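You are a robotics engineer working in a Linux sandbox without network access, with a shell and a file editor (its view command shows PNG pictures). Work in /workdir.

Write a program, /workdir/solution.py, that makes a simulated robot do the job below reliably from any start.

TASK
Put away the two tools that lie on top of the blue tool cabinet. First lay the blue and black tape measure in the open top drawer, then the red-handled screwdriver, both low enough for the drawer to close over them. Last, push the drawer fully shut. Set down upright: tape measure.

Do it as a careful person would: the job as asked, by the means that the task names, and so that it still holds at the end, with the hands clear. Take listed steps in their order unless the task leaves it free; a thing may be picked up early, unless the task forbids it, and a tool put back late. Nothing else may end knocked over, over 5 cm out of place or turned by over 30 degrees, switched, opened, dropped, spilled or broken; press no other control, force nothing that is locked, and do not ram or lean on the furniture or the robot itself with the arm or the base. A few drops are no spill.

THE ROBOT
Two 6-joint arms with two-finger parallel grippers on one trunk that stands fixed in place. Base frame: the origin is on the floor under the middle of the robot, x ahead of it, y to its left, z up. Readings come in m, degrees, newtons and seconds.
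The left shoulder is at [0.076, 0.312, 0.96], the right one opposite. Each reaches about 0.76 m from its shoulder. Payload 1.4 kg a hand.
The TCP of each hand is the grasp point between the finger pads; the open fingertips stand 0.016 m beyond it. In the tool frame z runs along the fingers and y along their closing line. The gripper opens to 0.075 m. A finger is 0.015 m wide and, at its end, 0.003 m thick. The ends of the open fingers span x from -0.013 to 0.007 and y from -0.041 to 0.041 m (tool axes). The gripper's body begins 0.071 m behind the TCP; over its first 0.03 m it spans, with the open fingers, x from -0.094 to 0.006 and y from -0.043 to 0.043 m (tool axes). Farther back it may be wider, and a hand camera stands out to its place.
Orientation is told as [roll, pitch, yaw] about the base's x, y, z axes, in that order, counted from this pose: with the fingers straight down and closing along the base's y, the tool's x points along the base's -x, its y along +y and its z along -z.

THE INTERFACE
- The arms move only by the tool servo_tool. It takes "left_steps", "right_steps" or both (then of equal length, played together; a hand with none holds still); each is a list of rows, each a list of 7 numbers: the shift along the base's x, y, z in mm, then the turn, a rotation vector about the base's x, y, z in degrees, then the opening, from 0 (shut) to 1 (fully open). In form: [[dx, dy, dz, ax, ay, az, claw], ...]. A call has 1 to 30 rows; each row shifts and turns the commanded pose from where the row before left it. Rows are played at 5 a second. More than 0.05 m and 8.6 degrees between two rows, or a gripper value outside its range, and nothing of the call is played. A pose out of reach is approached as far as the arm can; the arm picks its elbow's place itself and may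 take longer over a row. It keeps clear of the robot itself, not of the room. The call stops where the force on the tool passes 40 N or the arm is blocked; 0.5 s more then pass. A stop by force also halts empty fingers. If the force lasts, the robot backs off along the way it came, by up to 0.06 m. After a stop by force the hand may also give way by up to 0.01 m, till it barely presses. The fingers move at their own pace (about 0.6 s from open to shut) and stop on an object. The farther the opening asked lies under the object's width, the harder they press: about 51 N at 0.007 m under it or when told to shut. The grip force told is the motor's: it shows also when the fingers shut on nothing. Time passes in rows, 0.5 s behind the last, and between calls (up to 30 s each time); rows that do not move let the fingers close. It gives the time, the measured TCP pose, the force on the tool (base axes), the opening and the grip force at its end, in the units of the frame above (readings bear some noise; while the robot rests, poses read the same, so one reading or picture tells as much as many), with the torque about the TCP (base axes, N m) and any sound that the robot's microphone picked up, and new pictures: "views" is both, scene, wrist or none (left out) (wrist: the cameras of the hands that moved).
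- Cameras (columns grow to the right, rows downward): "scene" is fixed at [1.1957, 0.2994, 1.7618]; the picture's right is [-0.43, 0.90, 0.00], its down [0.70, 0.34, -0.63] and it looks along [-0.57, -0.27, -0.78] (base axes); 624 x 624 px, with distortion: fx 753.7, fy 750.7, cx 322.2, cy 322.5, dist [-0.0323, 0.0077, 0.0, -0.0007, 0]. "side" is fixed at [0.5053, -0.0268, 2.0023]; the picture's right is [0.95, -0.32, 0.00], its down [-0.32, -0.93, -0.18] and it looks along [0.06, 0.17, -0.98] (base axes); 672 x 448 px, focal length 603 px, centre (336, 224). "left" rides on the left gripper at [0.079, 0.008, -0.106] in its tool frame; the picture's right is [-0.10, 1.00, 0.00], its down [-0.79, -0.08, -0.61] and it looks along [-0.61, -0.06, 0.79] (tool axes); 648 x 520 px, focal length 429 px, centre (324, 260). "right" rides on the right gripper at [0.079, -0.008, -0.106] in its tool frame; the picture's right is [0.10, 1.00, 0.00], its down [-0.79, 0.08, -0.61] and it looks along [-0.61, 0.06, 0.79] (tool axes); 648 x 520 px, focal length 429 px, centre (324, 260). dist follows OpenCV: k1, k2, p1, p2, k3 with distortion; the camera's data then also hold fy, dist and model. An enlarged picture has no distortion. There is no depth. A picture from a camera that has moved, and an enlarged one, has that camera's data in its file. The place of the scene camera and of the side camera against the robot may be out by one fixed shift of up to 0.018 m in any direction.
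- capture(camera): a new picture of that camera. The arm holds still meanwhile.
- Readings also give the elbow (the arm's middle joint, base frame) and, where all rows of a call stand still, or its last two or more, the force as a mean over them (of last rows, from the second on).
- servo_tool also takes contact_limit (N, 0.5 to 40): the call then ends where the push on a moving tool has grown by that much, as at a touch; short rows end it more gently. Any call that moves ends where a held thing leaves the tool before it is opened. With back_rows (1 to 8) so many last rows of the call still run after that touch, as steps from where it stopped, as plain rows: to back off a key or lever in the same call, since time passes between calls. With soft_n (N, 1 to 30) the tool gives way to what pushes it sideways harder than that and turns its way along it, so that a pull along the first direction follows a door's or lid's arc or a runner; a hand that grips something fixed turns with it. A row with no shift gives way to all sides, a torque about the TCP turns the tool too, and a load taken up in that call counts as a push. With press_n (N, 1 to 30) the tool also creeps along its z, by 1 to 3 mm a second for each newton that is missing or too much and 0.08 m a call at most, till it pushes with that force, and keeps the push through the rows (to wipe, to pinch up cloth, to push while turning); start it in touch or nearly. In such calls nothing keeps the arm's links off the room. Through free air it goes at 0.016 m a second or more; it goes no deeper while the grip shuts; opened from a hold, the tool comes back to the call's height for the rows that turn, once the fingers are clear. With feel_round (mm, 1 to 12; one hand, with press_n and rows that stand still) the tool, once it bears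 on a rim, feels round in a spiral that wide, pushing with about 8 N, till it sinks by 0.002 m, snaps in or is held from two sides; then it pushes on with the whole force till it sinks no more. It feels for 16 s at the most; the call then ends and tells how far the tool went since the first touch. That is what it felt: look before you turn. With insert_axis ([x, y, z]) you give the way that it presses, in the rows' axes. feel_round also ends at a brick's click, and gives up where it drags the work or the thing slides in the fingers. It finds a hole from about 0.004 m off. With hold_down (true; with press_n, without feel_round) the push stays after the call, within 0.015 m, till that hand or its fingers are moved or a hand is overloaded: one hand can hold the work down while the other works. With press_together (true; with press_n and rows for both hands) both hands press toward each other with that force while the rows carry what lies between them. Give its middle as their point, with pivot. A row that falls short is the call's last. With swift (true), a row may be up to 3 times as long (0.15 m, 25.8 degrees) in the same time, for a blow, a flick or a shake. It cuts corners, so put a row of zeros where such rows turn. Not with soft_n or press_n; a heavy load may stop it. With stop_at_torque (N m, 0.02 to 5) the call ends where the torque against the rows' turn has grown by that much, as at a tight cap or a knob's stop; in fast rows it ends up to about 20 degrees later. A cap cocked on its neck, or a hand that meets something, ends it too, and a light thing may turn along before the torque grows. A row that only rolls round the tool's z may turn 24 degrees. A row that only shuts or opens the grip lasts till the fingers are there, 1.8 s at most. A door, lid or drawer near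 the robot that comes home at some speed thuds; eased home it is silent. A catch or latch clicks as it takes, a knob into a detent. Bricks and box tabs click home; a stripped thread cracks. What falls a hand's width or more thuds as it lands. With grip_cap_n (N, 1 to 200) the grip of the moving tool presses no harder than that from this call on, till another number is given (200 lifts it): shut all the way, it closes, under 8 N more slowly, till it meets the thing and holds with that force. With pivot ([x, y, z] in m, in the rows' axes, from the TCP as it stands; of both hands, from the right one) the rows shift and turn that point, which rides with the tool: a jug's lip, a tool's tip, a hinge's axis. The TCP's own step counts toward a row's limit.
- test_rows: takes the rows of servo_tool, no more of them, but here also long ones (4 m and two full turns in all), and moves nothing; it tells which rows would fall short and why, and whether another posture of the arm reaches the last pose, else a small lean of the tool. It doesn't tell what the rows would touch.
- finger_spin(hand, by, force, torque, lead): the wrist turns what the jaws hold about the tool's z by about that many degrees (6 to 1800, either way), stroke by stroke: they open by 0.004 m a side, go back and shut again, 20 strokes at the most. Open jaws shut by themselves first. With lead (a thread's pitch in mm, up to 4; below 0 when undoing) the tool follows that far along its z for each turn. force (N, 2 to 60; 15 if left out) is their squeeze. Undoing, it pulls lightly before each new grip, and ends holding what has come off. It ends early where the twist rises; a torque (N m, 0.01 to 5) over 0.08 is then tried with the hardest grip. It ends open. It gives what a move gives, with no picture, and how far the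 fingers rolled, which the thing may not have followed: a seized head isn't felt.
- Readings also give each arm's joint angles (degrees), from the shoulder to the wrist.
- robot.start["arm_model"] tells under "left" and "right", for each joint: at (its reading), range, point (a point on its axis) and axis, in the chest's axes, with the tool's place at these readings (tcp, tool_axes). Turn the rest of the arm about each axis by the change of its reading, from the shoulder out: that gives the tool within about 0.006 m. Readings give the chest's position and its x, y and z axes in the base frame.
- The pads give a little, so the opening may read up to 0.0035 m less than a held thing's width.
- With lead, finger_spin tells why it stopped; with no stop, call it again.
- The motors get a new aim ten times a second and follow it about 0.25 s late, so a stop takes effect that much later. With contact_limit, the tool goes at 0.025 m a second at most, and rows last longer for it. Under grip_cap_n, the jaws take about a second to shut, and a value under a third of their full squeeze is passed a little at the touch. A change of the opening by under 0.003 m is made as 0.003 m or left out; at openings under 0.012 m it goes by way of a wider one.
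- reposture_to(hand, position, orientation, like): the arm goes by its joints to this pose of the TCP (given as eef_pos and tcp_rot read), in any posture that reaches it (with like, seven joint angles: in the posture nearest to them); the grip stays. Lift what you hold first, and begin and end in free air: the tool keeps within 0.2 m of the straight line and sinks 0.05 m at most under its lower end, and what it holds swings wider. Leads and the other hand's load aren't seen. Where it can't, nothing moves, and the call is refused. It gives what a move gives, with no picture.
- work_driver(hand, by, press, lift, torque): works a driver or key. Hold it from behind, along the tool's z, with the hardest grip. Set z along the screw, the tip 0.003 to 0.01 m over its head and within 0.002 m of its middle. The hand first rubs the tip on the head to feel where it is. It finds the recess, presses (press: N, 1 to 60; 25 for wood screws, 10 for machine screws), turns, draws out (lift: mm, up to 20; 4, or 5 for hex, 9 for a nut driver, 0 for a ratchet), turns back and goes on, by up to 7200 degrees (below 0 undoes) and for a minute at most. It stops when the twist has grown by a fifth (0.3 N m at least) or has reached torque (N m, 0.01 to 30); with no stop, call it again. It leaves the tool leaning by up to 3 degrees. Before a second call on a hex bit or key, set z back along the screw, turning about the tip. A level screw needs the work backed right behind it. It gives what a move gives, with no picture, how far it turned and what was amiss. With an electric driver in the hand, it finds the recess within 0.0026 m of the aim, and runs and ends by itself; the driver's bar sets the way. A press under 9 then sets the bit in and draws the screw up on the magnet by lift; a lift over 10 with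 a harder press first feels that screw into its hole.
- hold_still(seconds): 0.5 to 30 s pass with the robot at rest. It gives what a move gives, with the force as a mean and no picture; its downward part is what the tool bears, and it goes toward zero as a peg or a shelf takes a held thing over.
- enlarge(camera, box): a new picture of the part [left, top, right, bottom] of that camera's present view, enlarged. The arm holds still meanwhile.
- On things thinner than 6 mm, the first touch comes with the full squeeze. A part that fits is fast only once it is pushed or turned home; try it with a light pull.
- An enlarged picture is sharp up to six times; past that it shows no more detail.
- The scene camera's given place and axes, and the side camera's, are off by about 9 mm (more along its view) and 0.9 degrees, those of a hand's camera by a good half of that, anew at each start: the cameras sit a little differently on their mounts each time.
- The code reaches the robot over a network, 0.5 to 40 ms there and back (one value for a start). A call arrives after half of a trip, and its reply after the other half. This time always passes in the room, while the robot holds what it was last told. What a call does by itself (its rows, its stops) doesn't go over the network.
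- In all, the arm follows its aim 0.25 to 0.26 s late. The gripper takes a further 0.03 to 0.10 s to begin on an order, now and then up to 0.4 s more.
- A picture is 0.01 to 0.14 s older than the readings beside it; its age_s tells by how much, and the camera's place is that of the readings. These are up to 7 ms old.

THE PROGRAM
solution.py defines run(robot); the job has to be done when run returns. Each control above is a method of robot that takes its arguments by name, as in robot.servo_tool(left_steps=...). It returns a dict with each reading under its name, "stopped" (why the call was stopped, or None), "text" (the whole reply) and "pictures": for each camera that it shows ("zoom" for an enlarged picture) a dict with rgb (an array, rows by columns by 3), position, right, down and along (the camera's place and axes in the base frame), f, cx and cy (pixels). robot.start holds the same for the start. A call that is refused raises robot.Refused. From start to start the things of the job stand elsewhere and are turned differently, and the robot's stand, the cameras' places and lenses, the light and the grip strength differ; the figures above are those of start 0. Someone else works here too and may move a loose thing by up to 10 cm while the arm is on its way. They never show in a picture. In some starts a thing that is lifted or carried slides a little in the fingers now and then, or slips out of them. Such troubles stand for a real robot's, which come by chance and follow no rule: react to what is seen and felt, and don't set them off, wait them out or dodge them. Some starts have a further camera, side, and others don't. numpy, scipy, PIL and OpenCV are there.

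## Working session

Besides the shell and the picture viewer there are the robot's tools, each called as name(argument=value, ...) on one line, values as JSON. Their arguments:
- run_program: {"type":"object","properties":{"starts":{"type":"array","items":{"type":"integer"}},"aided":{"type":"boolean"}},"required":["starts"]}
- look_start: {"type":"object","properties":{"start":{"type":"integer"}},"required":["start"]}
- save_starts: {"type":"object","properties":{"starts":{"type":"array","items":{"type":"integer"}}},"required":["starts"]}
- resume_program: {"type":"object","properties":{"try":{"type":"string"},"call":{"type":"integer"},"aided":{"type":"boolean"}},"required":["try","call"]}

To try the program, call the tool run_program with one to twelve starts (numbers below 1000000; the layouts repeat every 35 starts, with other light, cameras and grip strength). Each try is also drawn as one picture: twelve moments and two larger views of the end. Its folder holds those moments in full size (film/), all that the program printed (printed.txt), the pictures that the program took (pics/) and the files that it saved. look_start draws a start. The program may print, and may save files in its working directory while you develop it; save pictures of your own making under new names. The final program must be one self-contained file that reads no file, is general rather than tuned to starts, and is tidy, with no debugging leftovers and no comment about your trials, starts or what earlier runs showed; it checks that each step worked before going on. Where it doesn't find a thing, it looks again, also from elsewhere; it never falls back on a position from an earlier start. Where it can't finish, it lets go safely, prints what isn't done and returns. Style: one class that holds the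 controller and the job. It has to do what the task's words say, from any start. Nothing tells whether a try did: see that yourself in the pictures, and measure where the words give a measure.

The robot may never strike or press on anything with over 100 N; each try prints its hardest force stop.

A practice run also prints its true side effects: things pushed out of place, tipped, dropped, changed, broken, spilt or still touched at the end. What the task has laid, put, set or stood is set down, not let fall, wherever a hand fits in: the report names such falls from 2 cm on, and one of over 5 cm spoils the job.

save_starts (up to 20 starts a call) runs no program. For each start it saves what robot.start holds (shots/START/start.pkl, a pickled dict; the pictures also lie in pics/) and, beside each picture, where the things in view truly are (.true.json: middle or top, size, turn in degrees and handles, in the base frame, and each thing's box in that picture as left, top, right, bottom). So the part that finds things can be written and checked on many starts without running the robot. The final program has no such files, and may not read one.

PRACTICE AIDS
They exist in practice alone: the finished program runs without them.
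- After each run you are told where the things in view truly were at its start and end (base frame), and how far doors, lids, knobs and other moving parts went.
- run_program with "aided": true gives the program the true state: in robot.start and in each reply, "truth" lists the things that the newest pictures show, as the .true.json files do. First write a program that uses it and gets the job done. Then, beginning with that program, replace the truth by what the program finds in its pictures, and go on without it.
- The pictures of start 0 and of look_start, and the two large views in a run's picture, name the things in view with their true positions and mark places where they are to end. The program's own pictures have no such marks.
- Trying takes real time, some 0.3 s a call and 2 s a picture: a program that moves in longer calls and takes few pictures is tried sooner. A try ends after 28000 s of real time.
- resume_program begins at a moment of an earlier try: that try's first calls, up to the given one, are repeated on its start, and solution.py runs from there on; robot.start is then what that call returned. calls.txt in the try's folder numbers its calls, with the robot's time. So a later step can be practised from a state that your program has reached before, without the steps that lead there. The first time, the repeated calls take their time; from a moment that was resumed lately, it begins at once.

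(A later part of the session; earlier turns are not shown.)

```bash
cd /workdir && cat parts/p3*.py parts/p4*.py
```

```text
# ---------------------------------------------------------------- the things

# A thing's frame lies at its middle, with x along its length and z up as it normally rests.
# Its marks are patches of its surface: point, normal, colour, whether it has that colour, area.
IS_BLUE, IS_RED, IS_BRIGHT, IS_GREEN = range(4)


def marks(points, normals, colour, coloured, area):
    points = np.asarray(points, float).reshape(-1, 3)
    columns = [np.broadcast_to(value, len(points)) for value in (colour, coloured, area)]
    return np.c_[points, np.broadcast_to(normals, points.shape), np.transpose(columns)]


def hoop(axis, centre, radius, count):
    """Points on a circle about the axis, and their outward normals."""
    normals = turn(axis, np.arange(count) * 360 / count)[:, :3, (axis + 1) % 3]
    return np.asarray(centre) + radius * normals, normals


def tape_marks():
    """A dark case with a blue disc on each side, partly covered by a label or a clip, and a blue button."""
    parts, button = [], np.array([0.022, 0, 0.0275])
    for y in (-0.016, 0.015):
        centre, side = (-0.002, y, 0), (0, np.sign(y), 0)
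        parts += [marks(hoop(Y, centre, 0.0225, 16)[0], side, IS_BLUE, 1, 65e-6),
                  marks(hoop(Y, centre, 0.013, 8)[0], side, IS_BLUE, 0.6, 80e-6),
                  marks(hoop(Y, centre, 0.0325, 16)[0], side, IS_BLUE, 0, 65e-6),
                  marks(*hoop(Y, centre, 0.0265, 16), IS_BLUE, 0.8, 35e-6)]
    for y in (-0.006, 0.006):
        band = marks(*hoop(Y, (0, y, 0), 0.034, 14), IS_BLUE, 0, 150e-6)
        parts.append(band[np.linalg.norm(band[:, :3] - button, axis=1) > 0.014])
    points, normals = hoop(Z, (0, 0, 0), 0.0055, 6)
    slope = turn(Y, 40)
    parts.append(marks(carry(slope, points) + button, carry(slope, 0.7 * normals + [0, 0, 0.7]), IS_BLUE, 1, 90e-6))
    return np.vstack(parts)


def screwdriver_marks():
    """A handle that is red at both ends and dark between, and a bright shaft."""
    parts = [marks(hoop(X, (x, 0, 0), radius, 6)[0], (sign, 0, 0), IS_RED, True, area)
             for x, radius, sign, area in ((-0.101, 0.008, -1, 100e-6), (0.001, 0.008, 1, 60e-6))]
    for x, radius, red, length in ((-0.096, 0.014, True, 0.009), (-0.088, 0.015, True, 0.009),
                                   (-0.079, 0.015, False, 0.012), (-0.054, 0.015, False, 0.03),
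                                   (-0.029, 0.013, False, 0.012), (-0.019, 0.012, True, 0.012),
                                   (-0.005, 0.012, True, 0.012)):
        parts.append(marks(*hoop(X, (x, 0, 0), radius, 10), IS_RED, red, length * radius * 0.63))
    shaft = np.linspace((0.012, 0, -0.001), (0.085, 0, -0.003), 10)
    return np.vstack(parts + [marks(shaft, (0, 0, 0), IS_BRIGHT, True, 50e-6)])


def strip_marks(length, width, colour):
    """A coloured strip, seen from either face, with a margin around it that has not that colour."""
    x, y = grid(np.linspace(-1, 1, 21) * (length / 2 - 0.003), np.linspace(-1, 1, 5))
    border = np.resize([0.0008, 0.0025, 0.0045], len(x)) * np.minimum(width / 0.015, 1)
    y = np.sign(y) * (width / 2 + np.where(np.abs(y) == 1, border, -border))
    ends, sides = grid(np.array([-0.005, -0.001, 0.001, 0.005]) + length / 2, np.array([-0.3, 0, 0.3]) * width)
    x, y = np.r_[x, ends, -ends], np.r_[y, sides, sides]
    inside = (np.abs(x) < length / 2) & (np.abs(y) < width / 2)
    return np.vstack([marks(np.c_[x, y, 0 * x], (0, 0, side), colour, inside, length * width / inside.sum())
                      for side in (1, -1)])


def block(half, radius):
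    """Spheres of one radius that fill a box of these half sizes."""
    axes = [np.linspace(radius - h, h - radius, int(np.ceil((h - radius) / radius / 0.8)) + 1) for h in half]
    centres = np.stack(grid(*axes), -1)
    return np.c_[centres, np.full(len(centres), radius)]


TAPE, SCREWDRIVER, RULER, PENCIL = 'tape measure', 'screwdriver', 'ruler', 'pencil'
HALF = {TAPE: np.array([0.036, 0.016, 0.0335]), SCREWDRIVER: np.array([0.102, 0.017, 0.0155]),
        RULER: np.array([0.156, 0.017, 0.0015]), PENCIL: np.array([0.086, 0.004, 0.004])}
MARKS = {TAPE: tape_marks(), SCREWDRIVER: screwdriver_marks(),
         RULER: strip_marks(0.312, 0.034, IS_BLUE), PENCIL: strip_marks(0.15, 0.007, IS_GREEN)}
BOXES = {name: [[-half, half]] for name, half in HALF.items()}
BOXES[SCREWDRIVER] = [[-HALF[SCREWDRIVER], (0.002, 0.017, 0.0155)], [(0, -0.004, -0.007), (0.102, 0.004, 0.003)]]
BODY = {TAPE: block(HALF[TAPE], 0.016),
        SCREWDRIVER: np.vstack([beads((-0.086, 0, 0, 0.0165), (-0.011, 0, 0, 0.014), 6),
                                beads((0.008, 0, -0.001, 0.004), (0.098, 0, -0.003, 0.004), 9)]),
        RULER: np.vstack([beads((-0.154, y, 0, 0.002), (0.154, y, 0, 0.002), 24) for y in (-0.015, 0.015)]),
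        PENCIL: beads((-0.082, 0, 0, 0.004), (0.082, 0, 0, 0.004), 14)}
AT_REST = [(TOP, 0, 0), (FLOOR, 0, 0)]  # attitudes: the height of the lowest corner, the pitch and the roll
FALLEN = {TAPE: [(level, 0, roll) for level in (TOP, FLOOR) for roll in (-90, 90)],
          SCREWDRIVER: [(TOP, -5, 0), (FLOOR, -15, 0), (FLOOR, 15, 0), (FLOOR, -35, 0), (FLOOR, 35, 0)],
          RULER: [(TOP, 4, 0), (TOP, 12, 0), (0.9, 15, 0)] + [(FLOOR, pitch, 0) for pitch in (10, 18, 26, 34, 42)]}
LEAST = {TAPE: (120, 0.45), SCREWDRIVER: (200, 0.5), RULER: (400, 0.3), PENCIL: (60, 0.15)}  # evidence, and its share


def surface_bounds(level, opening):
    """The corners of the mat on top, or of the part of the drawer's floor that lies in the open."""
    if level == TOP:
        return np.array([(RIM_WIDTH - HALF_WIDTH, RIM_WIDTH), (HALF_WIDTH - RIM_WIDTH, DEPTH - RIM_WIDTH)])
    return np.array([(-DRAWER_HALF_WIDTH, DRAWER_INSIDE - opening), (DRAWER_HALF_WIDTH, 0.0)])


def room_within(spheres, bounds):
    """How far the spheres keep inside the bounds, seen from above."""
    inside = np.minimum(spheres[..., :2] - bounds[0], bounds[1] - spheres[..., :2]).min(-1)
    return (inside - spheres[..., 3]).min(-1)


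def prepare(view, opening):
    """Adds to a view whose pose is known how far each pixel can see, and maps of the things' colours."""
    boxes, looks = cabinet_boxes(opening)
    size, step = view['hidden'].shape[::-1], 4
    coarse = size[0] // step, size[1] // step
    pixels = (np.indices(coarse[::-1])[::-1].reshape(2, -1).T + 0.5) * size / coarse - 0.5
    box, depth = first_hits(view['pose'][:3, 3], rays(view, pixels), boxes)
    maps = np.minimum(depth, 9), np.isfinite(depth) & (looks[box] == OTHER), np.isfinite(depth) & (looks[box] != OTHER)
    depth, plain, painted = (cv2.resize(image.reshape(coarse[::-1]).astype(np.float32), size,
                                        interpolation=cv2.INTER_NEAREST) for image in maps)
    red, green, blue = np.moveaxis(view['rgb'], -1, 0)
    light = view['rgb'].mean(-1)
    around = cv2.medianBlur(np.clip(light, 0, 255).astype(np.uint8), 21)
    colours = [((blue - red) / (np.minimum(blue + red, 140) + 20) - 0.03) / 0.15,
               (view['red'] - 0.08) / 0.14, (light / (around + 10.0) - 1.05) / 0.3,
               ((green - np.maximum(red, blue)) / (green + red + 20) - 0.02) / 0.06]
    view['colours'] = np.clip(np.stack(colours, -1), 0, 1).astype(np.float32)
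    view['sight'] = cv2.dilate(depth, np.ones((5, 5)))
    view['plain'] = cv2.erode(plain, np.ones((9, 9))) > 0
    view['painted'] = cv2.dilate(painted, np.ones((5, 5)))


def evidence(views, name, poses):
    """For each pose of the thing, how well the views bear it out, and how well they could at best."""
    patches = MARKS[name]
    colour, coloured, area = patches[:, 6].astype(int), patches[:, 7], patches[:, 8]
    points = carry(poses, patches[:, :3])
    normals = patches[:, 3:6] @ np.swapaxes(poses[:, :3, :3], 1, 2)
    score, possible = np.zeros(len(poses)), np.zeros(len(poses))
    for view in views:
        pixels, depth = project(view, points.reshape(-1, 3))
        pixels, depth = pixels.reshape(points.shape[:2] + (2,)), depth.reshape(points.shape[:2])
        toward = view['pose'][:3, 3] - poses[:, :3, 3]
        distance = np.linalg.norm(toward, axis=1)
        facing = (normals @ (toward / distance[:, None])[..., None])[..., 0] + ~patches[:, 3:6].any(1)
        seen = (depth > 0.03) & (depth < sample(view['sight'], pixels) + 0.01) & (sample(view['hidden'], pixels) == 0)
        seen &= (colour != IS_BLUE) | (sample(view['painted'], pixels) == 0)
        weight = 1e6 * area * np.maximum(facing, 0) * seen * np.minimum(view['focal'][0] / distance / 700, 2)[:, None]
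        value = sample(view['colours'], pixels)[:, np.arange(len(patches)), colour]
        score += (weight * (coloured * (value - 0.4 * coloured) - 0.6 * (coloured == 0) * value)).sum(1)
        possible += (weight * coloured ** 2 * 0.6).sum(1)
    return score, possible


def lying(name, numbers):
    """Poses from six numbers each: a place, the height of the thing's lowest corner, its pitch and its roll."""
    attitude = turn(Y, numbers[..., 4]) @ turn(X, numbers[..., 5])
    return flat(numbers[..., :3], numbers[..., 3] + np.abs(attitude[..., 2, :3]) @ HALF[name]) @ attitude


def attitude_of(name, pose):
    """The height of the thing's lowest corner, its pitch and its roll."""
    up = pose[2, :3]
    return np.r_[pose[2, 3] - np.abs(up) @ HALF[name], np.degrees([-np.arcsin(up[X]), np.arctan2(up[Y], up[Z])])]


def guesses(views, name, attitudes, random):
    """Numbers for poses in these attitudes, each of which puts a coloured mark on a pixel of its colour."""
    patches, found = MARKS[name][(MARKS[name][:, 7] > 0) & (MARKS[name][:, 6] != IS_BRIGHT)], []
    for view in views:
        coloured = view['colours'][..., int(patches[0, 6])] > 0.6
        pixels = np.argwhere(coloured & view['plain'] & (view['hidden'] == 0))[:, ::-1]
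        pixels = random.choice(pixels, min(4 * len(pixels), 500 * len(attitudes)))
        numbers = np.c_[0 * pixels, random.uniform(-180, 180, len(pixels)), random.choice(attitudes, len(pixels))]
        spots = carry(lying(name, numbers), random.choice(patches, (len(pixels), 1))[..., :3])[:, 0]
        numbers[:, :2] = on_plane(view, pixels, spots[:, 2])[:, :2] - spots[:, :2]
        found.append(numbers)
    return np.vstack(found)


def supported(numbers, opening):
    """Whether the numbers put the thing's middle over the top or in the drawer, at a height at which it can lie there."""
    place, level = numbers[:, :2], numbers[:, 3]
    top, drawer = surface_bounds(TOP, 0), surface_bounds(FLOOR, opening) + [(0, 0), (0, 0.1)]
    on_top, in_drawer = (((place > low) & (place < high)).all(1) for low, high in (top, drawer))
    return on_top & (level > TOP - 0.004) & (level < TOP + 0.03) | in_drawer & (level > FLOOR - 0.004) & (level < 0.93)


def search(views, name, known, may_have_fallen, opening, random):
    """The likeliest pose of the thing, and its evidence.

    It most likely lies where it was known to be, else at rest somewhere else, and least likely as after a fall."""
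    slide = np.array([0.008, 0.008, 0.5 / HALF[name][0], 1e-9, 1e-9, 1e-9])
    tumble = slide + (name != TAPE) * np.array([0, 0, 0, 0.004, 0.4 / HALF[name][0], 8 * (name == RULER)])
    results = [(0.0, None, 0.0, 0.0)]

    def rate(numbers):
        rating, possible = np.full(len(numbers), -1e5), supported(numbers, opening)
        rating[possible] = evidence(views, name, lying(name, numbers[possible]))[0]
        return rating

    def follow(starts, spread, trust):
        if len(starts):
            best = climb(rate, starts, spread, random)[None]
            results.append((trust * rate(best)[0], lying(name, best)[0], *np.ravel(evidence(views, name, lying(name, best)))))

    if known is not None:
        numbers = np.r_[place_of(known), attitude_of(name, known)]
        at_rest = np.abs((numbers[3:] - AT_REST) * (1000, 1, 1)).max(1).min() < 0.1
        spread = slide if at_rest else tumble
        follow(numbers + random.normal(size=(200, 6)) * spread, spread, 1.5 if at_rest else 0.8)
    _, _, score, possible = results[-1]
    if score < max(3 * LEAST[name][0], 0.6 * possible):
        follow(guesses(views, name, AT_REST, random), slide, 1.0)
        if may_have_fallen and name in FALLEN:
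            follow(guesses(views, name, FALLEN[name], random), tumble, 0.8)
    return max(results, key=lambda result: result[0])[1:]

# ---------------------------------------------------------------- grips and strokes

SPAN = {TAPE: OPEN, SCREWDRIVER: OPEN, RULER: 0.056}  # the fingers' gap before a grasp
RELEASE = 0.052                                       # their gap on letting go
APPROACH, HOVER = 0.075, 0.135                        # the straight ways to a grasp and down into the drawer
NO_LOAD = np.zeros((0, 4))


def leaning(heading, tilt):
    """Tool orientations: the fingers point down and lean toward the heading, and they close across it."""
    return turn(Z, heading) @ turn(Y, -np.asarray(tilt, float)) @ DOWN


def fingertip_drop(tool, gap):
    """How far the lowest corner of the fingertips lies below the TCP."""
    corners = np.stack(grid((0.003, -0.01), (-gap / 2, gap / 2), [0.016]), -1)
    return -(corners @ tool[..., 2, :3, None])[..., 0].min(-1)


def finger_front(hand, tool):
    """How far the shut fingers reach ahead of the TCP, into the cabinet, at the height of the drawer's pull."""
    spheres = np.vstack(gripper_parts(hand, 0)[:2])
    spheres = moved_spheres(tool, np.linspace(spheres[:-1], spheres[1:], 5).reshape(-1, 4))
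    level = np.abs(spheres[..., 2] - PULL_HEIGHT) < 0.011
    return np.where(level, spheres[..., 1] + spheres[..., 3] - tool[..., None, 1, 3], -0.03).max(-1)


def raised(pose, heights):
    """Each pose at each of these heights above itself, along a new last axis."""
    return shift(0, 0, np.asarray(heights, float)) @ pose[..., None, :, :]


def backed(pose, distances):
    """Each tool pose drawn back along the fingers by each of these distances, along a new last axis."""
    return pose[..., None, :, :] @ shift(0, 0, -np.asarray(distances, float))


def apart(poses, pose):
    """How far the gripper has to go from the pose to each of the poses."""
    points = [(0, 0, 0), (0.08, 0, -0.12), (-0.08, 0, -0.07)]
    return np.linalg.norm(carry(poses, points) - carry(pose, points), axis=-1).max(-1)


def grips(name):
    """Tool poses in the thing's frame before and after the fingers have squared it, and how poor each is."""
    if name == RULER:
        tilt, spot = grid((45, 40, 50, 35, 55, 30, 60, 20, 10), (0.026, 0.018, 0.036, 0.05, 0.075, 0.1, 0.13))
        tool = shift(spot - HALF[RULER][0], 0, -HALF[RULER][2]) @ leaning(0, tilt) @ shift(*-FINGERTIP)
        return tool, tool, np.minimum(np.abs(tilt - 45) / 10 + np.abs(spot - 0.026) / 0.03, 3)
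    end, slant, bank, tilt, spot = grid((0, 180), np.arange(-30, 31, 7.5), (-8, 0, 8), np.arange(-40, 66, 5), (0, 1))
    tool = leaning(end, tilt)
    askew = turn(Z, slant) @ turn(X, bank) @ tool
    if name == TAPE:
        point = shift(-0.01 * spot * np.cos(np.radians(end)) * np.sign(tilt), 0, 0.006 + 0.009 * spot)
    else:
        point = shift(-0.046 - 0.016 * spot, 0, fingertip_drop(askew, OPEN) - HALF[name][2] + 0.002)
    return point @ askew, point @ tool, (slant / 25) ** 2 + (bank / 10) ** 2 + (tilt / 70) ** 2 + 0.2 * spot


# Seen from above, as complex numbers: the centre of friction, its radius, and the circles that make up the outline,
# with their radii and the heights up to which the ruler's edge takes hold of them.
FOOTPRINT = {TAPE: (0.0, 0.028, np.add(*grid((-0.026, 0, 0.026), (-0.007j, 0.007j))), np.full(6, 0.008), np.ones(6)),
             SCREWDRIVER: (-0.04, 0.035, np.r_[np.linspace(-0.086, -0.012, 6), np.linspace(0.006, 0.097, 14)] + 0j,
                           np.r_[0.016, 0.016, 0.015, 0.015, 0.014, 0.012, np.full(14, 0.004)],
                           np.r_[np.full(6, 0.02), np.linspace(0.012, 0.007, 14)])}


def pushed(name, centre, facing, stroke, friction):
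    """Where a thing's centre of friction goes, and how it faces, as the ruler moves along each stroke.

    The strokes tell, step by step, where the ruler's far end is, which way it points, and its height and gradient."""
    middle, radius, circles, radii, tops = FOOTPRINT[name]
    tips, directions, heights, gradient = stroke
    strokes = np.arange(len(tips))
    centre, facing = np.broadcast_to(centre, len(tips)), np.broadcast_to(facing, len(tips))
    centres, facings = [centre], [facing]
    for tip, along, height, motion in zip(tips.T[1:], directions.T[1:], heights.T[1:], np.diff(tips).T):
        for _ in range(2):
            spots = (centre[:, None] + facing[:, None] * (circles - middle) - tip[:, None]) / along[:, None]
            away = spots - np.minimum(spots.real, 0)
            edge = np.maximum(height, 0)[:, None] - gradient * np.minimum(spots.real, 0)
            depth = np.where(edge < tops, radii + 0.0015 - np.abs(away), 0)
            deepest = strokes, depth.argmax(1)
            normal = np.exp(1j * np.angle(away[deepest])) * along
            lever = facing * (circles - middle)[deepest[1]] - radii[deepest[1]] * normal
            turning = (normal * lever.conj()) / radius
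            push = np.maximum(depth[deepest], 0) / (1 + turning.imag ** 2)
            slip = (motion / normal).imag - push * turning.imag * turning.real
            drag = np.clip(slip / (1 + turning.real ** 2), -friction * push, friction * push)
            centre = centre + normal * (push + 1j * drag)
            facing = facing * np.exp(1j * (push * turning.imag + drag * turning.real) / radius)
            motion = 0 * motion
        centres.append(centre)
        facings.append(facing)
    return np.transpose(centres), np.transpose(facings)


def on_mat(name, pose):
    """A thing's centre of friction and the way it faces."""
    facing = np.exp(1j * np.radians(place_of(pose)[2]))
    return complex(*pose[:2, 3]) + facing * FOOTPRINT[name][0], facing


def shortfall(name, centre, facing, axis):
    """By how much a thing lies too far from the arm's axis for an easy grasp; least if it points along the arm."""
    askew = facing * np.exp(-1j * np.angle(centre - axis))
    reach = 0.62 if name == TAPE else 0.575 + 0.015 * askew.real
    return np.abs(centre - axis) - reach + 0.09 * askew.imag ** 2 + 0.1 * askew.imag ** 12


# A stroke's numbers: the ruler's angle to the arm, how far its end passes the thing, the angle between the stroke and
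# the ruler's normal, the stroke's length, how far the ruler turns on the way, its slope and its lean.
STROKE_LOW = np.array([-120, -0.01, -45, 0.03, -30, 3, 10])
STROKE_HIGH = np.array([120, 0.11, 45, 0.15, 30, 10, 30])
STANDOFF = 0.018


def strokes(name, centre, facing, axis, numbers, steps):
    """The strokes with these numbers, and the poses of the ruler on its edge along them.

    The ruler's far end bears lightly on the mat, but for where the ruler has to pass over the rim."""
    angle, overshoot, swerve, length, twist, slope, lean = np.clip(numbers, STROKE_LOW, STROKE_HIGH).T[..., None]
    middle, _, circles, radii, _ = FOOTPRINT[name]
    side, share, gradient = np.where(angle > 0, 1, -1), np.linspace(0, 1, steps), np.tan(np.radians(slope))
    along = np.exp(1j * (np.angle(centre - axis) + np.radians(angle)))
    spots = facing * (circles - middle) / along
    behind = np.where(spots.real - radii < overshoot + STANDOFF, radii - side * spots.imag, 0).max(1, keepdims=True)
    heading = 1j * side * np.exp(1j * side * np.radians(swerve))
    tips = centre + along * (overshoot - 1j * side * (behind + STANDOFF) + heading * length * share)
    directions = along * np.exp(1j * side * np.radians(twist) * share)
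    back = np.linspace(0, 0.2, 11)
    edge = tips[..., None] - back * directions[..., None]
    off_mat = (np.abs(edge.real) > HALF_WIDTH - 0.022) | (np.abs(edge.imag - DEPTH / 2) > DEPTH / 2 - 0.022)
    heights = np.where(off_mat, 0.011 - back * gradient[..., None], -1).max(-1, initial=-0.005)
    attitude = turn(Z, np.degrees(np.angle(directions))) @ turn(Y, slope) @ turn(X, -side * (90 - lean))
    corner = shift(-HALF[RULER][0], -side * HALF[RULER][1], 0)
    return (tips, directions, heights, gradient), shift(tips.real, tips.imag, TOP + heights) @ attitude @ corner


def stroke_cost(name, centre, facing, axis, numbers, others):
    """What is left to do after each stroke, over the likely errors; more if the thing is jammed, passed over or left still."""
    (tips, directions, heights, gradient), _ = strokes(name, centre, facing, axis, numbers, 40)
    middle, _, circles, radii, _ = FOOTPRINT[name]
    costs = []
    for slide, skew, friction in ((0.014, 8, 0.15), (-0.01, -8, 0.15), (0.014, -8, 0.5), (-0.01, 8, 0.5)):
        centres, facings = pushed(name, centre + slide * directions[:, 0], facing * np.exp(1j * np.radians(skew)),
                                  (tips, directions, heights + skew / 2500, gradient), friction)
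        spots = centres[:, ::13, None] + facings[:, ::13, None] * (circles - middle)
        spheres = np.stack(np.broadcast_arrays(spots.real, spots.imag, TOP + 0.015, radii), -1)
        room = np.minimum(room_within(spheres, surface_bounds(TOP, 0)), gaps(spheres, others).min(-1))
        cramped = np.maximum(0.04 - room, 0)
        left = np.maximum(shortfall(name, centres[:, -1], facings[:, -1], axis), -0.03)
        still = np.maximum(0.04 - np.abs(spots[:, -1] - spots[:, 0]).max(1), 0)
        costs.append(left + 2 * cramped[:, -1] + 2 * (cramped.max(1) - cramped[:, 0]) + 1.5 * still)
    passing = np.abs(tips - centres) * gradient + np.maximum(heights, 0)
    too_high = np.maximum(passing[:, 10:].mean(1) - 0.008, 0)
    return (np.mean(costs, 0) + np.max(costs, 0)) / 2 + 0.05 * np.abs(tips[:, -1] - tips[:, 0]) + 6 * too_high


def paced(hand, corners, pace):
    """Joint angles along a path through the corners, a row apart: the hand goes about pace metres in each."""
    fine = np.vstack([np.linspace(one, other, 40) for one, other in zip(corners, corners[1:])])
    tools = links(hand, fine)[3]
    points = carry(tools, [(0, 0, 0), (0.2, 0, -0.15), (-0.1, 0, 0.1), (0, 0.2, -0.15)])
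    effort = np.r_[0, np.cumsum(np.linalg.norm(np.diff(points, axis=0), axis=-1).max(1) / pace + 1e-9)]
    share = np.linspace(0, 1, int(effort[-1] * 1.2) + 3)[1:]
    eased = effort[-1] * (share - 0.2 * np.sin(2 * np.pi * share) / (2 * np.pi))
    return np.transpose([np.interp(eased, effort, angles) for angles in fine.T])
```

```bash
cd /workdir && cat parts/p5*.py
```

```text
# ---------------------------------------------------------------- the job

class Setback(Exception):
    """A step has not worked; the job looks again and goes on from what it then sees."""


class Job:
    """The controller of the arms and cameras, and the job that is done with them."""

    def __init__(self, robot):
        self.robot, self.state = robot, robot.start
        self.random = np.random.default_rng(0)
        self.hand = HANDS[0]                                   # the hand that is at work
        self.base = {}                                         # the robot's pose, as each arm has it
        self.offset = {hand: np.zeros(6) for hand in HANDS}    # true joint angles less those read
        self.mount = {hand: np.eye(4) for hand in HANDS}       # true pose of the hand's camera in its given one
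        self.lead = {hand: np.zeros(6) for hand in HANDS}      # how far the command runs ahead for friction
        self.command = {hand: links(hand, self.read_joints(hand))[3] for hand in HANDS}
        self.claw = {hand: 1.0 for hand in HANDS}
        self.calibrated = set()
        self.cameras = {}                                      # true poses of the fixed cameras
        self.opening = None                                    # how far the drawer stands out
        self.things = {}                                       # poses of the things that lie about
        self.fallen = {}                                       # where things slipped out that still lie as they fell
        self.held, self.in_hand = None, None                   # what the hand holds, and its pose in the tool
        self.taken_from = None                                 # where that lay
        self.ruler_home, self.borrowed = np.eye(4), False      # where the ruler belongs, and whether it is away
        self.leeway = 0.009                                    # the least room that a plan may leave
        self.stroke = STROKE_LOW                               # the stroke that was planned last

    # ------------------------------------------------------------ where the arm is and may go

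    def read_joints(self, hand):
        return np.delete(np.array(self.state[f'{hand}_joint angles'], float), 2)

    def joints(self, hand=None):
        hand = hand or self.hand
        return self.read_joints(hand) + self.offset[hand]

    def tool(self):
        return self.base[self.hand] @ links(self.hand, self.joints())[3]

    def gap(self, hand=None):
        return self.state[f'{hand or self.hand}_finger_gap']

    def solve(self, poses):
        return joints_for(self.hand, inverse(self.base[self.hand]) @ poses, self.offset[self.hand])

    def obstacles(self, without=(), opening=None):
        """The cabinet, the trunk, the other arm and the things, but for those named."""
        other = HANDS[self.hand == HANDS[0]]
        return ([(np.eye(4), boxes) for boxes in room_boxes(self.opening if opening is None else opening)]
                + [(self.base[self.hand], TRUNK)]
                + [(self.base[other] @ link, boxes) for link, boxes in zip(links(other, self.joints(other)), LINK_BOXES)]
                + [(pose, BOXES[name]) for name, pose in self.things.items() if name not in without])

    def clearance(self, joints, obstacles, gap=None, load=None, grounded=False):
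        """How far the arm in each posture keeps from the obstacles, with a load of spheres in the tool's frame.

        Grounded fingers and loads may come close to the first obstacle, the surfaces that things lie on."""
        base = self.base[self.hand]
        parts = arm_parts(self.hand, joints, self.gap() if gap is None else gap, base)
        if load is None and self.held:
            load = moved_spheres(self.in_hand, BODY[self.held])
        low = parts[:2] + ([] if load is None else [moved_spheres(base @ links(self.hand, joints)[3], load)])
        return np.minimum(gaps(np.concatenate(low, -2), obstacles[grounded:]).min(-1),
                          gaps(np.concatenate(parts[2:], -2), obstacles).min(-1))

    def merit(self, paths, obstacles, gap, load=None):
        """Rates each path of tool poses by its room to the joints' limits and to obstacles; -inf if it has too little."""
        joints, margin = self.solve(paths)
        margin, room = margin.min(-1), np.zeros(len(paths))
        possible = np.flatnonzero(margin > 3)
        for batch in np.array_split(possible, len(possible) // 200 + 1):
            room[batch] = self.clearance(joints[batch], obstacles, gap, load, True).min(-1, initial=1)
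        return np.where(room > self.leeway, np.minimum(margin, 12) / 12 + np.minimum(room, 0.025) / 0.0125, -np.inf)

    def postures(self, count, margin):
        """Random postures over the cabinet and its drawer that keep that far from everything."""
        axis = carry(inverse(self.base[self.hand]), [(0, 0, TOP)])[0] - YAW_AXIS[self.hand]
        facing = MIRROR[self.hand] * np.degrees(np.arctan2(axis[1], axis[0]))
        joints = self.random.uniform((facing - 40, -20, 30, -50, 35, -100), (facing + 40, 55, 130, 82, 145, 100),
                                     (count, 6))
        tools = self.base[self.hand] @ links(self.hand, joints)[3]
        joints = joints[(tools[:, 2, 3] > TOP) & (tools[:, 2, 3] < 1.25) & (tools[:, 2, 2] < 0.3)]
        return joints[self.clearance(joints, self.obstacles()) > margin]

    def route(self, goal, margin):
        """The corners of a free path in joint space from where the arm is to the goal."""
        obstacles, ends = self.obstacles(), np.array([self.joints(), goal])
        room = self.clearance(ends, obstacles) - 0.003

        def free(one, other):
            path = np.linspace(one, other, int(np.abs(other - one).max() / 1.5) + 2)
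            from_ends = np.abs(path[:, None] - ends).max(2)
            return (self.clearance(path, obstacles) > np.minimum((room + 0.0005 * from_ends).min(1), margin)).all()

        if free(*ends):
            return ends
        between = ends[0] + self.random.uniform(0, 1, (500, 1)) * (ends[1] - ends[0])
        between = between + self.random.normal(size=(500, 6)) * self.random.uniform(3, 18, (500, 1))
        between = between[self.solve(self.base[self.hand] @ links(self.hand, between)[3])[1] > 3]
        nodes = np.vstack([ends, between[self.clearance(between, obstacles) > margin][:120], self.postures(150, margin)])
        lengths, proven = np.linalg.norm(nodes[:, None] - nodes, axis=2) + 10, set()
        for _ in range(400):
            before, order = shortest_path(lengths, indices=1, return_predecessors=True)[1], [0]
            while before[order[-1]] >= 0:
                order.append(before[order[-1]])
            if len(order) == 1:
                break
            for edge in zip(order, order[1:]):
                if edge not in proven and not free(*nodes[list(edge)]):
                    lengths[edge] = lengths[edge[::-1]] = np.inf
                    break
                proven.add(edge)
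            else:
                return nodes[order]
        raise Setback('there is no free way for the arm')

    # ------------------------------------------------------------ moving

    def play(self, path, steer=True, **options):
        """Moves the arm through the postures, one a row; tells whether a touch has stopped it.

        In free air it steers: how far the arm then falls short is made up for in later moves."""
        hand, last, rows, aims = self.hand, self.joints(), [], []
        for joints in path:
            self.lead[hand] = np.clip(self.lead[hand] + 3 * (joints - last), -FRICTION, FRICTION)
            last, aim = joints, links(hand, joints - self.offset[hand] + self.lead[hand])[3]
            step = difference(aim, self.command[hand])
            count = int(max(np.linalg.norm(step[:3]) / 0.14, np.linalg.norm(step[3:]) / 0.047)) + 1
            rows += [(np.r_[1000 * step[3:], np.degrees(step[:3])] / count).tolist() + [self.claw[hand]]] * count
            self.command[hand] = aim
        for first in range(0, len(rows), 30):
            self.state = self.robot.servo_tool(**{f'{hand}_steps': rows[first:first + 30]}, **options)
            short = any('out of reach' in key for key in self.state)
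            LOG('  play', len(rows), options or '', 'tcp', self.tool()[:3, 3].round(4), 'err', (1000 * difference(self.tool(), self.base[hand] @ links(hand, last)[3])[3:]).round(1), 'F', self.state[f'{hand}_force'], 'gap', self.gap(), EXTRA(self.state))
            if self.state['stopped'] or short:
                self.lead[hand] = np.zeros(6)
                self.command[hand] = links(hand, self.read_joints(hand))[3]
                self.check_grip()
                if 'contact_limit' not in options or short:
                    raise Setback(f"the arm has not got through: {self.state['stopped'] or 'out of reach'}")
                return True
        if steer:
            trailing = difference(links(hand, self.read_joints(hand) + self.lead[hand])[3], self.command[hand])
            self.command[hand] = advance(self.command[hand], 0.7 * trailing)
        self.check_grip()
        return False

    def check_grip(self):
        if self.held and self.gap() < 0.02:
            name, self.held = self.held, None
            self.fallen[name] = self.tool() @ self.in_hand
            raise Setback(f'the {name} has slipped out of the fingers')

    def travel(self, goal, margin=0.025):
        """Goes round whatever is in the way to a tool pose, or to a posture."""
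        goal = self.solve(goal)[0] if np.ndim(goal) == 2 else goal
        self.play(paced(self.hand, self.route(goal, margin), 0.025 if self.held else 0.035))

    def glide(self, pose, pace=0.015, **options):
        """Goes to the tool pose in a straight line; tells whether a touch has stopped it."""
        start = self.tool()
        step = difference(pose, start)
        count = int(max(np.linalg.norm(step[3:]), 0.25 * np.linalg.norm(step[:3])) / pace) + 1
        joints, margin = self.solve(advance(start, np.arange(1, count + 1)[:, None] / count * step))
        if margin[-1] < -3:
            raise Setback('a pose is out of reach')
        return self.play(joints, **options)

    def settle(self, pose, pace=0.015, tolerance=0.003):
        """Goes to the tool pose in a straight line, and makes up for what the soft joints fall short."""
        for _ in range(4):
            self.glide(pose, pace)
            miss = difference(pose, self.tool())
            if np.linalg.norm(miss[3:]) < tolerance and np.linalg.norm(miss[:3]) < 0.02:
                break

    def touch_down(self, pose, tries):
        """Sinks from just above the pose till the hand, or what it holds, bears on something; gives how far above."""
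        depth = 0.0
        for _ in range(tries):
            touched = self.glide(shift(0, 0, -depth - 0.008) @ pose, 0.004, steer=False, contact_limit=8)
            above = self.tool()[2, 3] - pose[2, 3]
            LOG('touch', touched, round(above, 4), (1000 * difference(self.tool(), pose)[3:5]).round(1))
            if above < 0.006 and (touched or above > -depth - 0.003):
                break
            depth += 0.005 * (above < 0)
        if not touched:
            self.glide(self.tool(), steer=False)
        return above

    def set_fingers(self, gap):
        self.claw[self.hand] = min(gap / OPEN, 1.0)
        self.state = self.robot.servo_tool(**{f'{self.hand}_steps': [[0.0] * 6 + [self.claw[self.hand]]] * 3})
        LOG('  fingers', gap, self.gap(), self.state[f'{self.hand}_finger_force'], EXTRA(self.state))

    # ------------------------------------------------------------ looking

    def picture(self, camera):
        """A new view from that camera, with the arms marked in it."""
        reply = self.robot.capture(camera=camera)
        LOGSTATE(self, reply)
        view = view_of(reply['pictures'][camera])
        if camera in HANDS:
            view['joints'] = self.read_joints(camera)
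            view['in_tool'] = inverse(links(camera, view['joints'])[3]) @ view['given']
            view['pose'] = self.tool() @ view['in_tool']
            cover(view, arm_parts(camera, self.joints(), self.gap(), self.base[camera])[:3], 0.007)
            view['pose'] = view['pose'] @ self.mount[camera]
        elif camera in self.cameras:
            view['pose'] = self.cameras[camera]
        for hand in set(HANDS) - {camera}:
            cover(view, arm_parts(hand, self.joints(hand), self.gap(hand), self.base.get(hand, np.eye(4))), 0.008)
        return view

    def outline(self, view):
        return cabinet_outline(view, self.opening)

    def look(self):
        """New views from the fixed cameras and the working hand's, ready to find things in."""
        views = [self.picture(camera) for camera in (*self.cameras, self.hand)]
        edges_only = self.without(views[-1], [self.held] if self.held else [])
        register(edges_only, self.outline, (4, 2), edges_only['pose'], (0.2, 0.2, 0.2, 0.002, 0.002, 0.002))
        LOG('look', round(edges_only['share'], 2), edges_only['count'], (difference(edges_only['pose'], views[-1]['pose']) * np.repeat([57.3, 1000], 3)).round(1))
        if edges_only['share'] > 0.6:
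            views[-1]['pose'] = edges_only['pose']
        for view in views:
            prepare(view, self.opening)
        return views

    def without(self, view, names):
        """The view, with the named things marked as hiding what is behind them."""
        view = dict(view, hidden=view['hidden'].copy())
        poses = dict(self.things, **({self.held: self.tool() @ self.in_hand} if self.held else {}))
        cover(view, [moved_spheres(poses[name], BODY[name]) for name in names if name in poses], 0.007)
        return view

    def find_cabinet(self):
        """Finds the cabinet, and with it the true poses of the fixed cameras."""
        names = [camera for camera in self.robot.start['pictures'] if camera not in HANDS]
        for attempt in range(4):
            views, fits = [self.picture(camera) for camera in names], []
            for guess in np.concatenate([cabinet_guesses(view, (4 + 2 * attempt) // len(views)) for view in views]):
                fits.append((*fit_cabinet(views, guess, self.random), [dict(view) for view in views]))
            agreement, self.opening, views = max(fits, key=lambda fit: fit[0])
            LOG('cabinet', round(agreement), self.opening, [round(view['share'], 2) for view in views])
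            good = {name: view for name, view in zip(names, views) if view['share'] > 0.7 and view['count'] > 80}
            if good:
                break
            self.step_aside()
        else:
            raise Setback('the cabinet cannot be found')
        middle = shift(0, 0, TOP)
        places = np.array([place_of(view['given'] @ inverse(view['pose']) @ middle) for view in good.values()])
        places[:, 2] = places[0, 2] + wrap(places[:, 2] - places[0, 2])
        self.base = {hand: inverse(flat(places.mean(0))) for hand in HANDS}
        self.cameras = {name: view['pose'] for name, view in good.items()}

    def step_aside(self):
        """Raises both hands a little and draws them in, out of the fixed cameras' way."""
        for self.hand in HANDS:
            joints = self.joints()
            tool = links(self.hand, joints)[3]
            high = joints_for(self.hand, shift(0, 0, max(1.02 - tool[2, 3], 0)) @ tool)[0]
            self.play(paced(self.hand, [joints, high, np.r_[high[0], max(high[1] - 12, -30), high[2:]]], 0.02))

    def rise(self):
        """Lifts the hand straight up, above the cabinet's top."""
        tool = self.tool()
        poses = raised(tool, np.arange(0, 1.03 - tool[2, 3], 0.005))
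        poses = poses[self.solve(poses)[1] > 1]
        if len(poses):
            self.glide(poses[-1], 0.02)

    def vantages(self, points):
        """Postures that keep well clear of everything, and which of the points the hand's camera has in view from each."""
        view = self.without(self.picture(self.hand), [self.held] if self.held else [])
        joints = self.postures(5000, 0.03 if self.hand in self.calibrated else 0.055)
        cameras = self.base[self.hand] @ links(self.hand, joints)[3] @ view['in_tool'] @ self.mount[self.hand]
        return joints, cameras, in_picture(view, points, cameras)

    def calibrate(self):
        """Looks at the cabinet from several postures, to learn where the hand and its camera truly are."""
        a = HALF_WIDTH
        along, y = grid(np.linspace(-a, a, 14), (0, DEPTH, -self.opening))
        x, across_top = grid((-a, a), np.linspace(0, DEPTH, 12))
        points = np.c_[np.r_[along, x], np.r_[y, across_top], np.r_[np.where(y < 0, 0.925, RIM), np.full(len(x), RIM)]]
        joints, cameras, seen = self.vantages(points)
        worth = np.sqrt(seen[:, :len(y)].sum(1) * seen[:, len(y):].sum(1)) * np.clip(cameras[:, 2, 3] - TOP, 0, 0.18)
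        novelty, views = np.full(len(joints), 60.0), []
        for _ in range(14):
            choice = joints[(worth * novelty ** 0.7).argmax()]
            novelty = np.minimum(novelty, np.linalg.norm((joints - choice) * (1.2, 1, 0.7, 0.7, 1, 0.5), axis=1))
            self.travel(choice, 0.045)
            view = self.picture(self.hand)
            align(view, self.outline, view['pose'], self.tool()[:3, 3], (2.2, 2.2, 2.2, 0.012, 0.012, 0.008), self.random)
            register(view, self.outline, (5, 3), view['pose'], (1, 1, 1, 0.008, 0.008, 0.008))
            LOG('calib', choice.round(), round(view['share'], 2), view['count'])
            views += [view] if view['share'] > 0.7 and view['count'] > 70 else []
            if len(views) >= 7 and self.adjust(views):
                self.calibrated.add(self.hand)
                return
        raise Setback("the hand's camera does not make out the cabinet")

    def adjust(self, views):
        """Fits the robot's pose, the joints' offsets, the camera's mount and the opening to the hand's views."""
        hand, base, opening, middle = self.hand, self.base[self.hand], self.opening, shift(0, 0, TOP)
        scale = np.r_[np.radians((0.5, 0.5, 1)), 0.02, 0.02, 0.004, (0.4, 1, 1, 2, 1.5, 3),
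                      np.radians((0.4, 0.4, 0.4)), 0.004, 0.004, 0.007, 0.005]
        read, in_tool = (np.array([view[key] for view in views]) for key in ('joints', 'in_tool'))

        def model(numbers):
            values = numbers * scale
            return middle @ nudge(values[:6]) @ inverse(middle) @ base, values[6:12], nudge(values[12:18]), values[18]

        def cameras(numbers):
            robot, offset, mount, _ = model(numbers)
            return robot @ links(hand, read + offset)[3] @ in_tool @ mount

        def errors(numbers, width):
            misses = []
            for view, camera in zip(views, cameras(numbers)):
                points, *found = view['edges']
                drawn_out = np.outer(points[:, 1] < -0.05, (0, model(numbers)[3], 0))
                misses.append(edge_errors(view, (points - drawn_out, *found), camera))
            return np.r_[0.3 * softened(np.concatenate(misses), width), numbers]

        numbers = np.zeros(len(scale))
        for width, reach in ((20, 0), (5, 0), (1.5, 6), (1.2, 4), (1.2, 3)):
            numbers = least_squares(errors, numbers, max_nfev=12, args=(width,)).x
            for view, camera in zip(views, cameras(numbers)):
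                if reach:
                    view['pose'] = camera
                    match_edges(view, self.outline, reach)
        shares = [view['share'] for view in views]
        LOG('adjust', np.round(shares, 2), (numbers * scale * np.r_[[57.3] * 3, [1000] * 3, [1] * 6, [57.3] * 3, [1000] * 4]).round(1))
        if np.median(shares) < 0.6:
            return False
        self.base[hand], self.offset[hand], self.mount[hand], further = model(numbers)
        self.opening = opening + further
        return True
```

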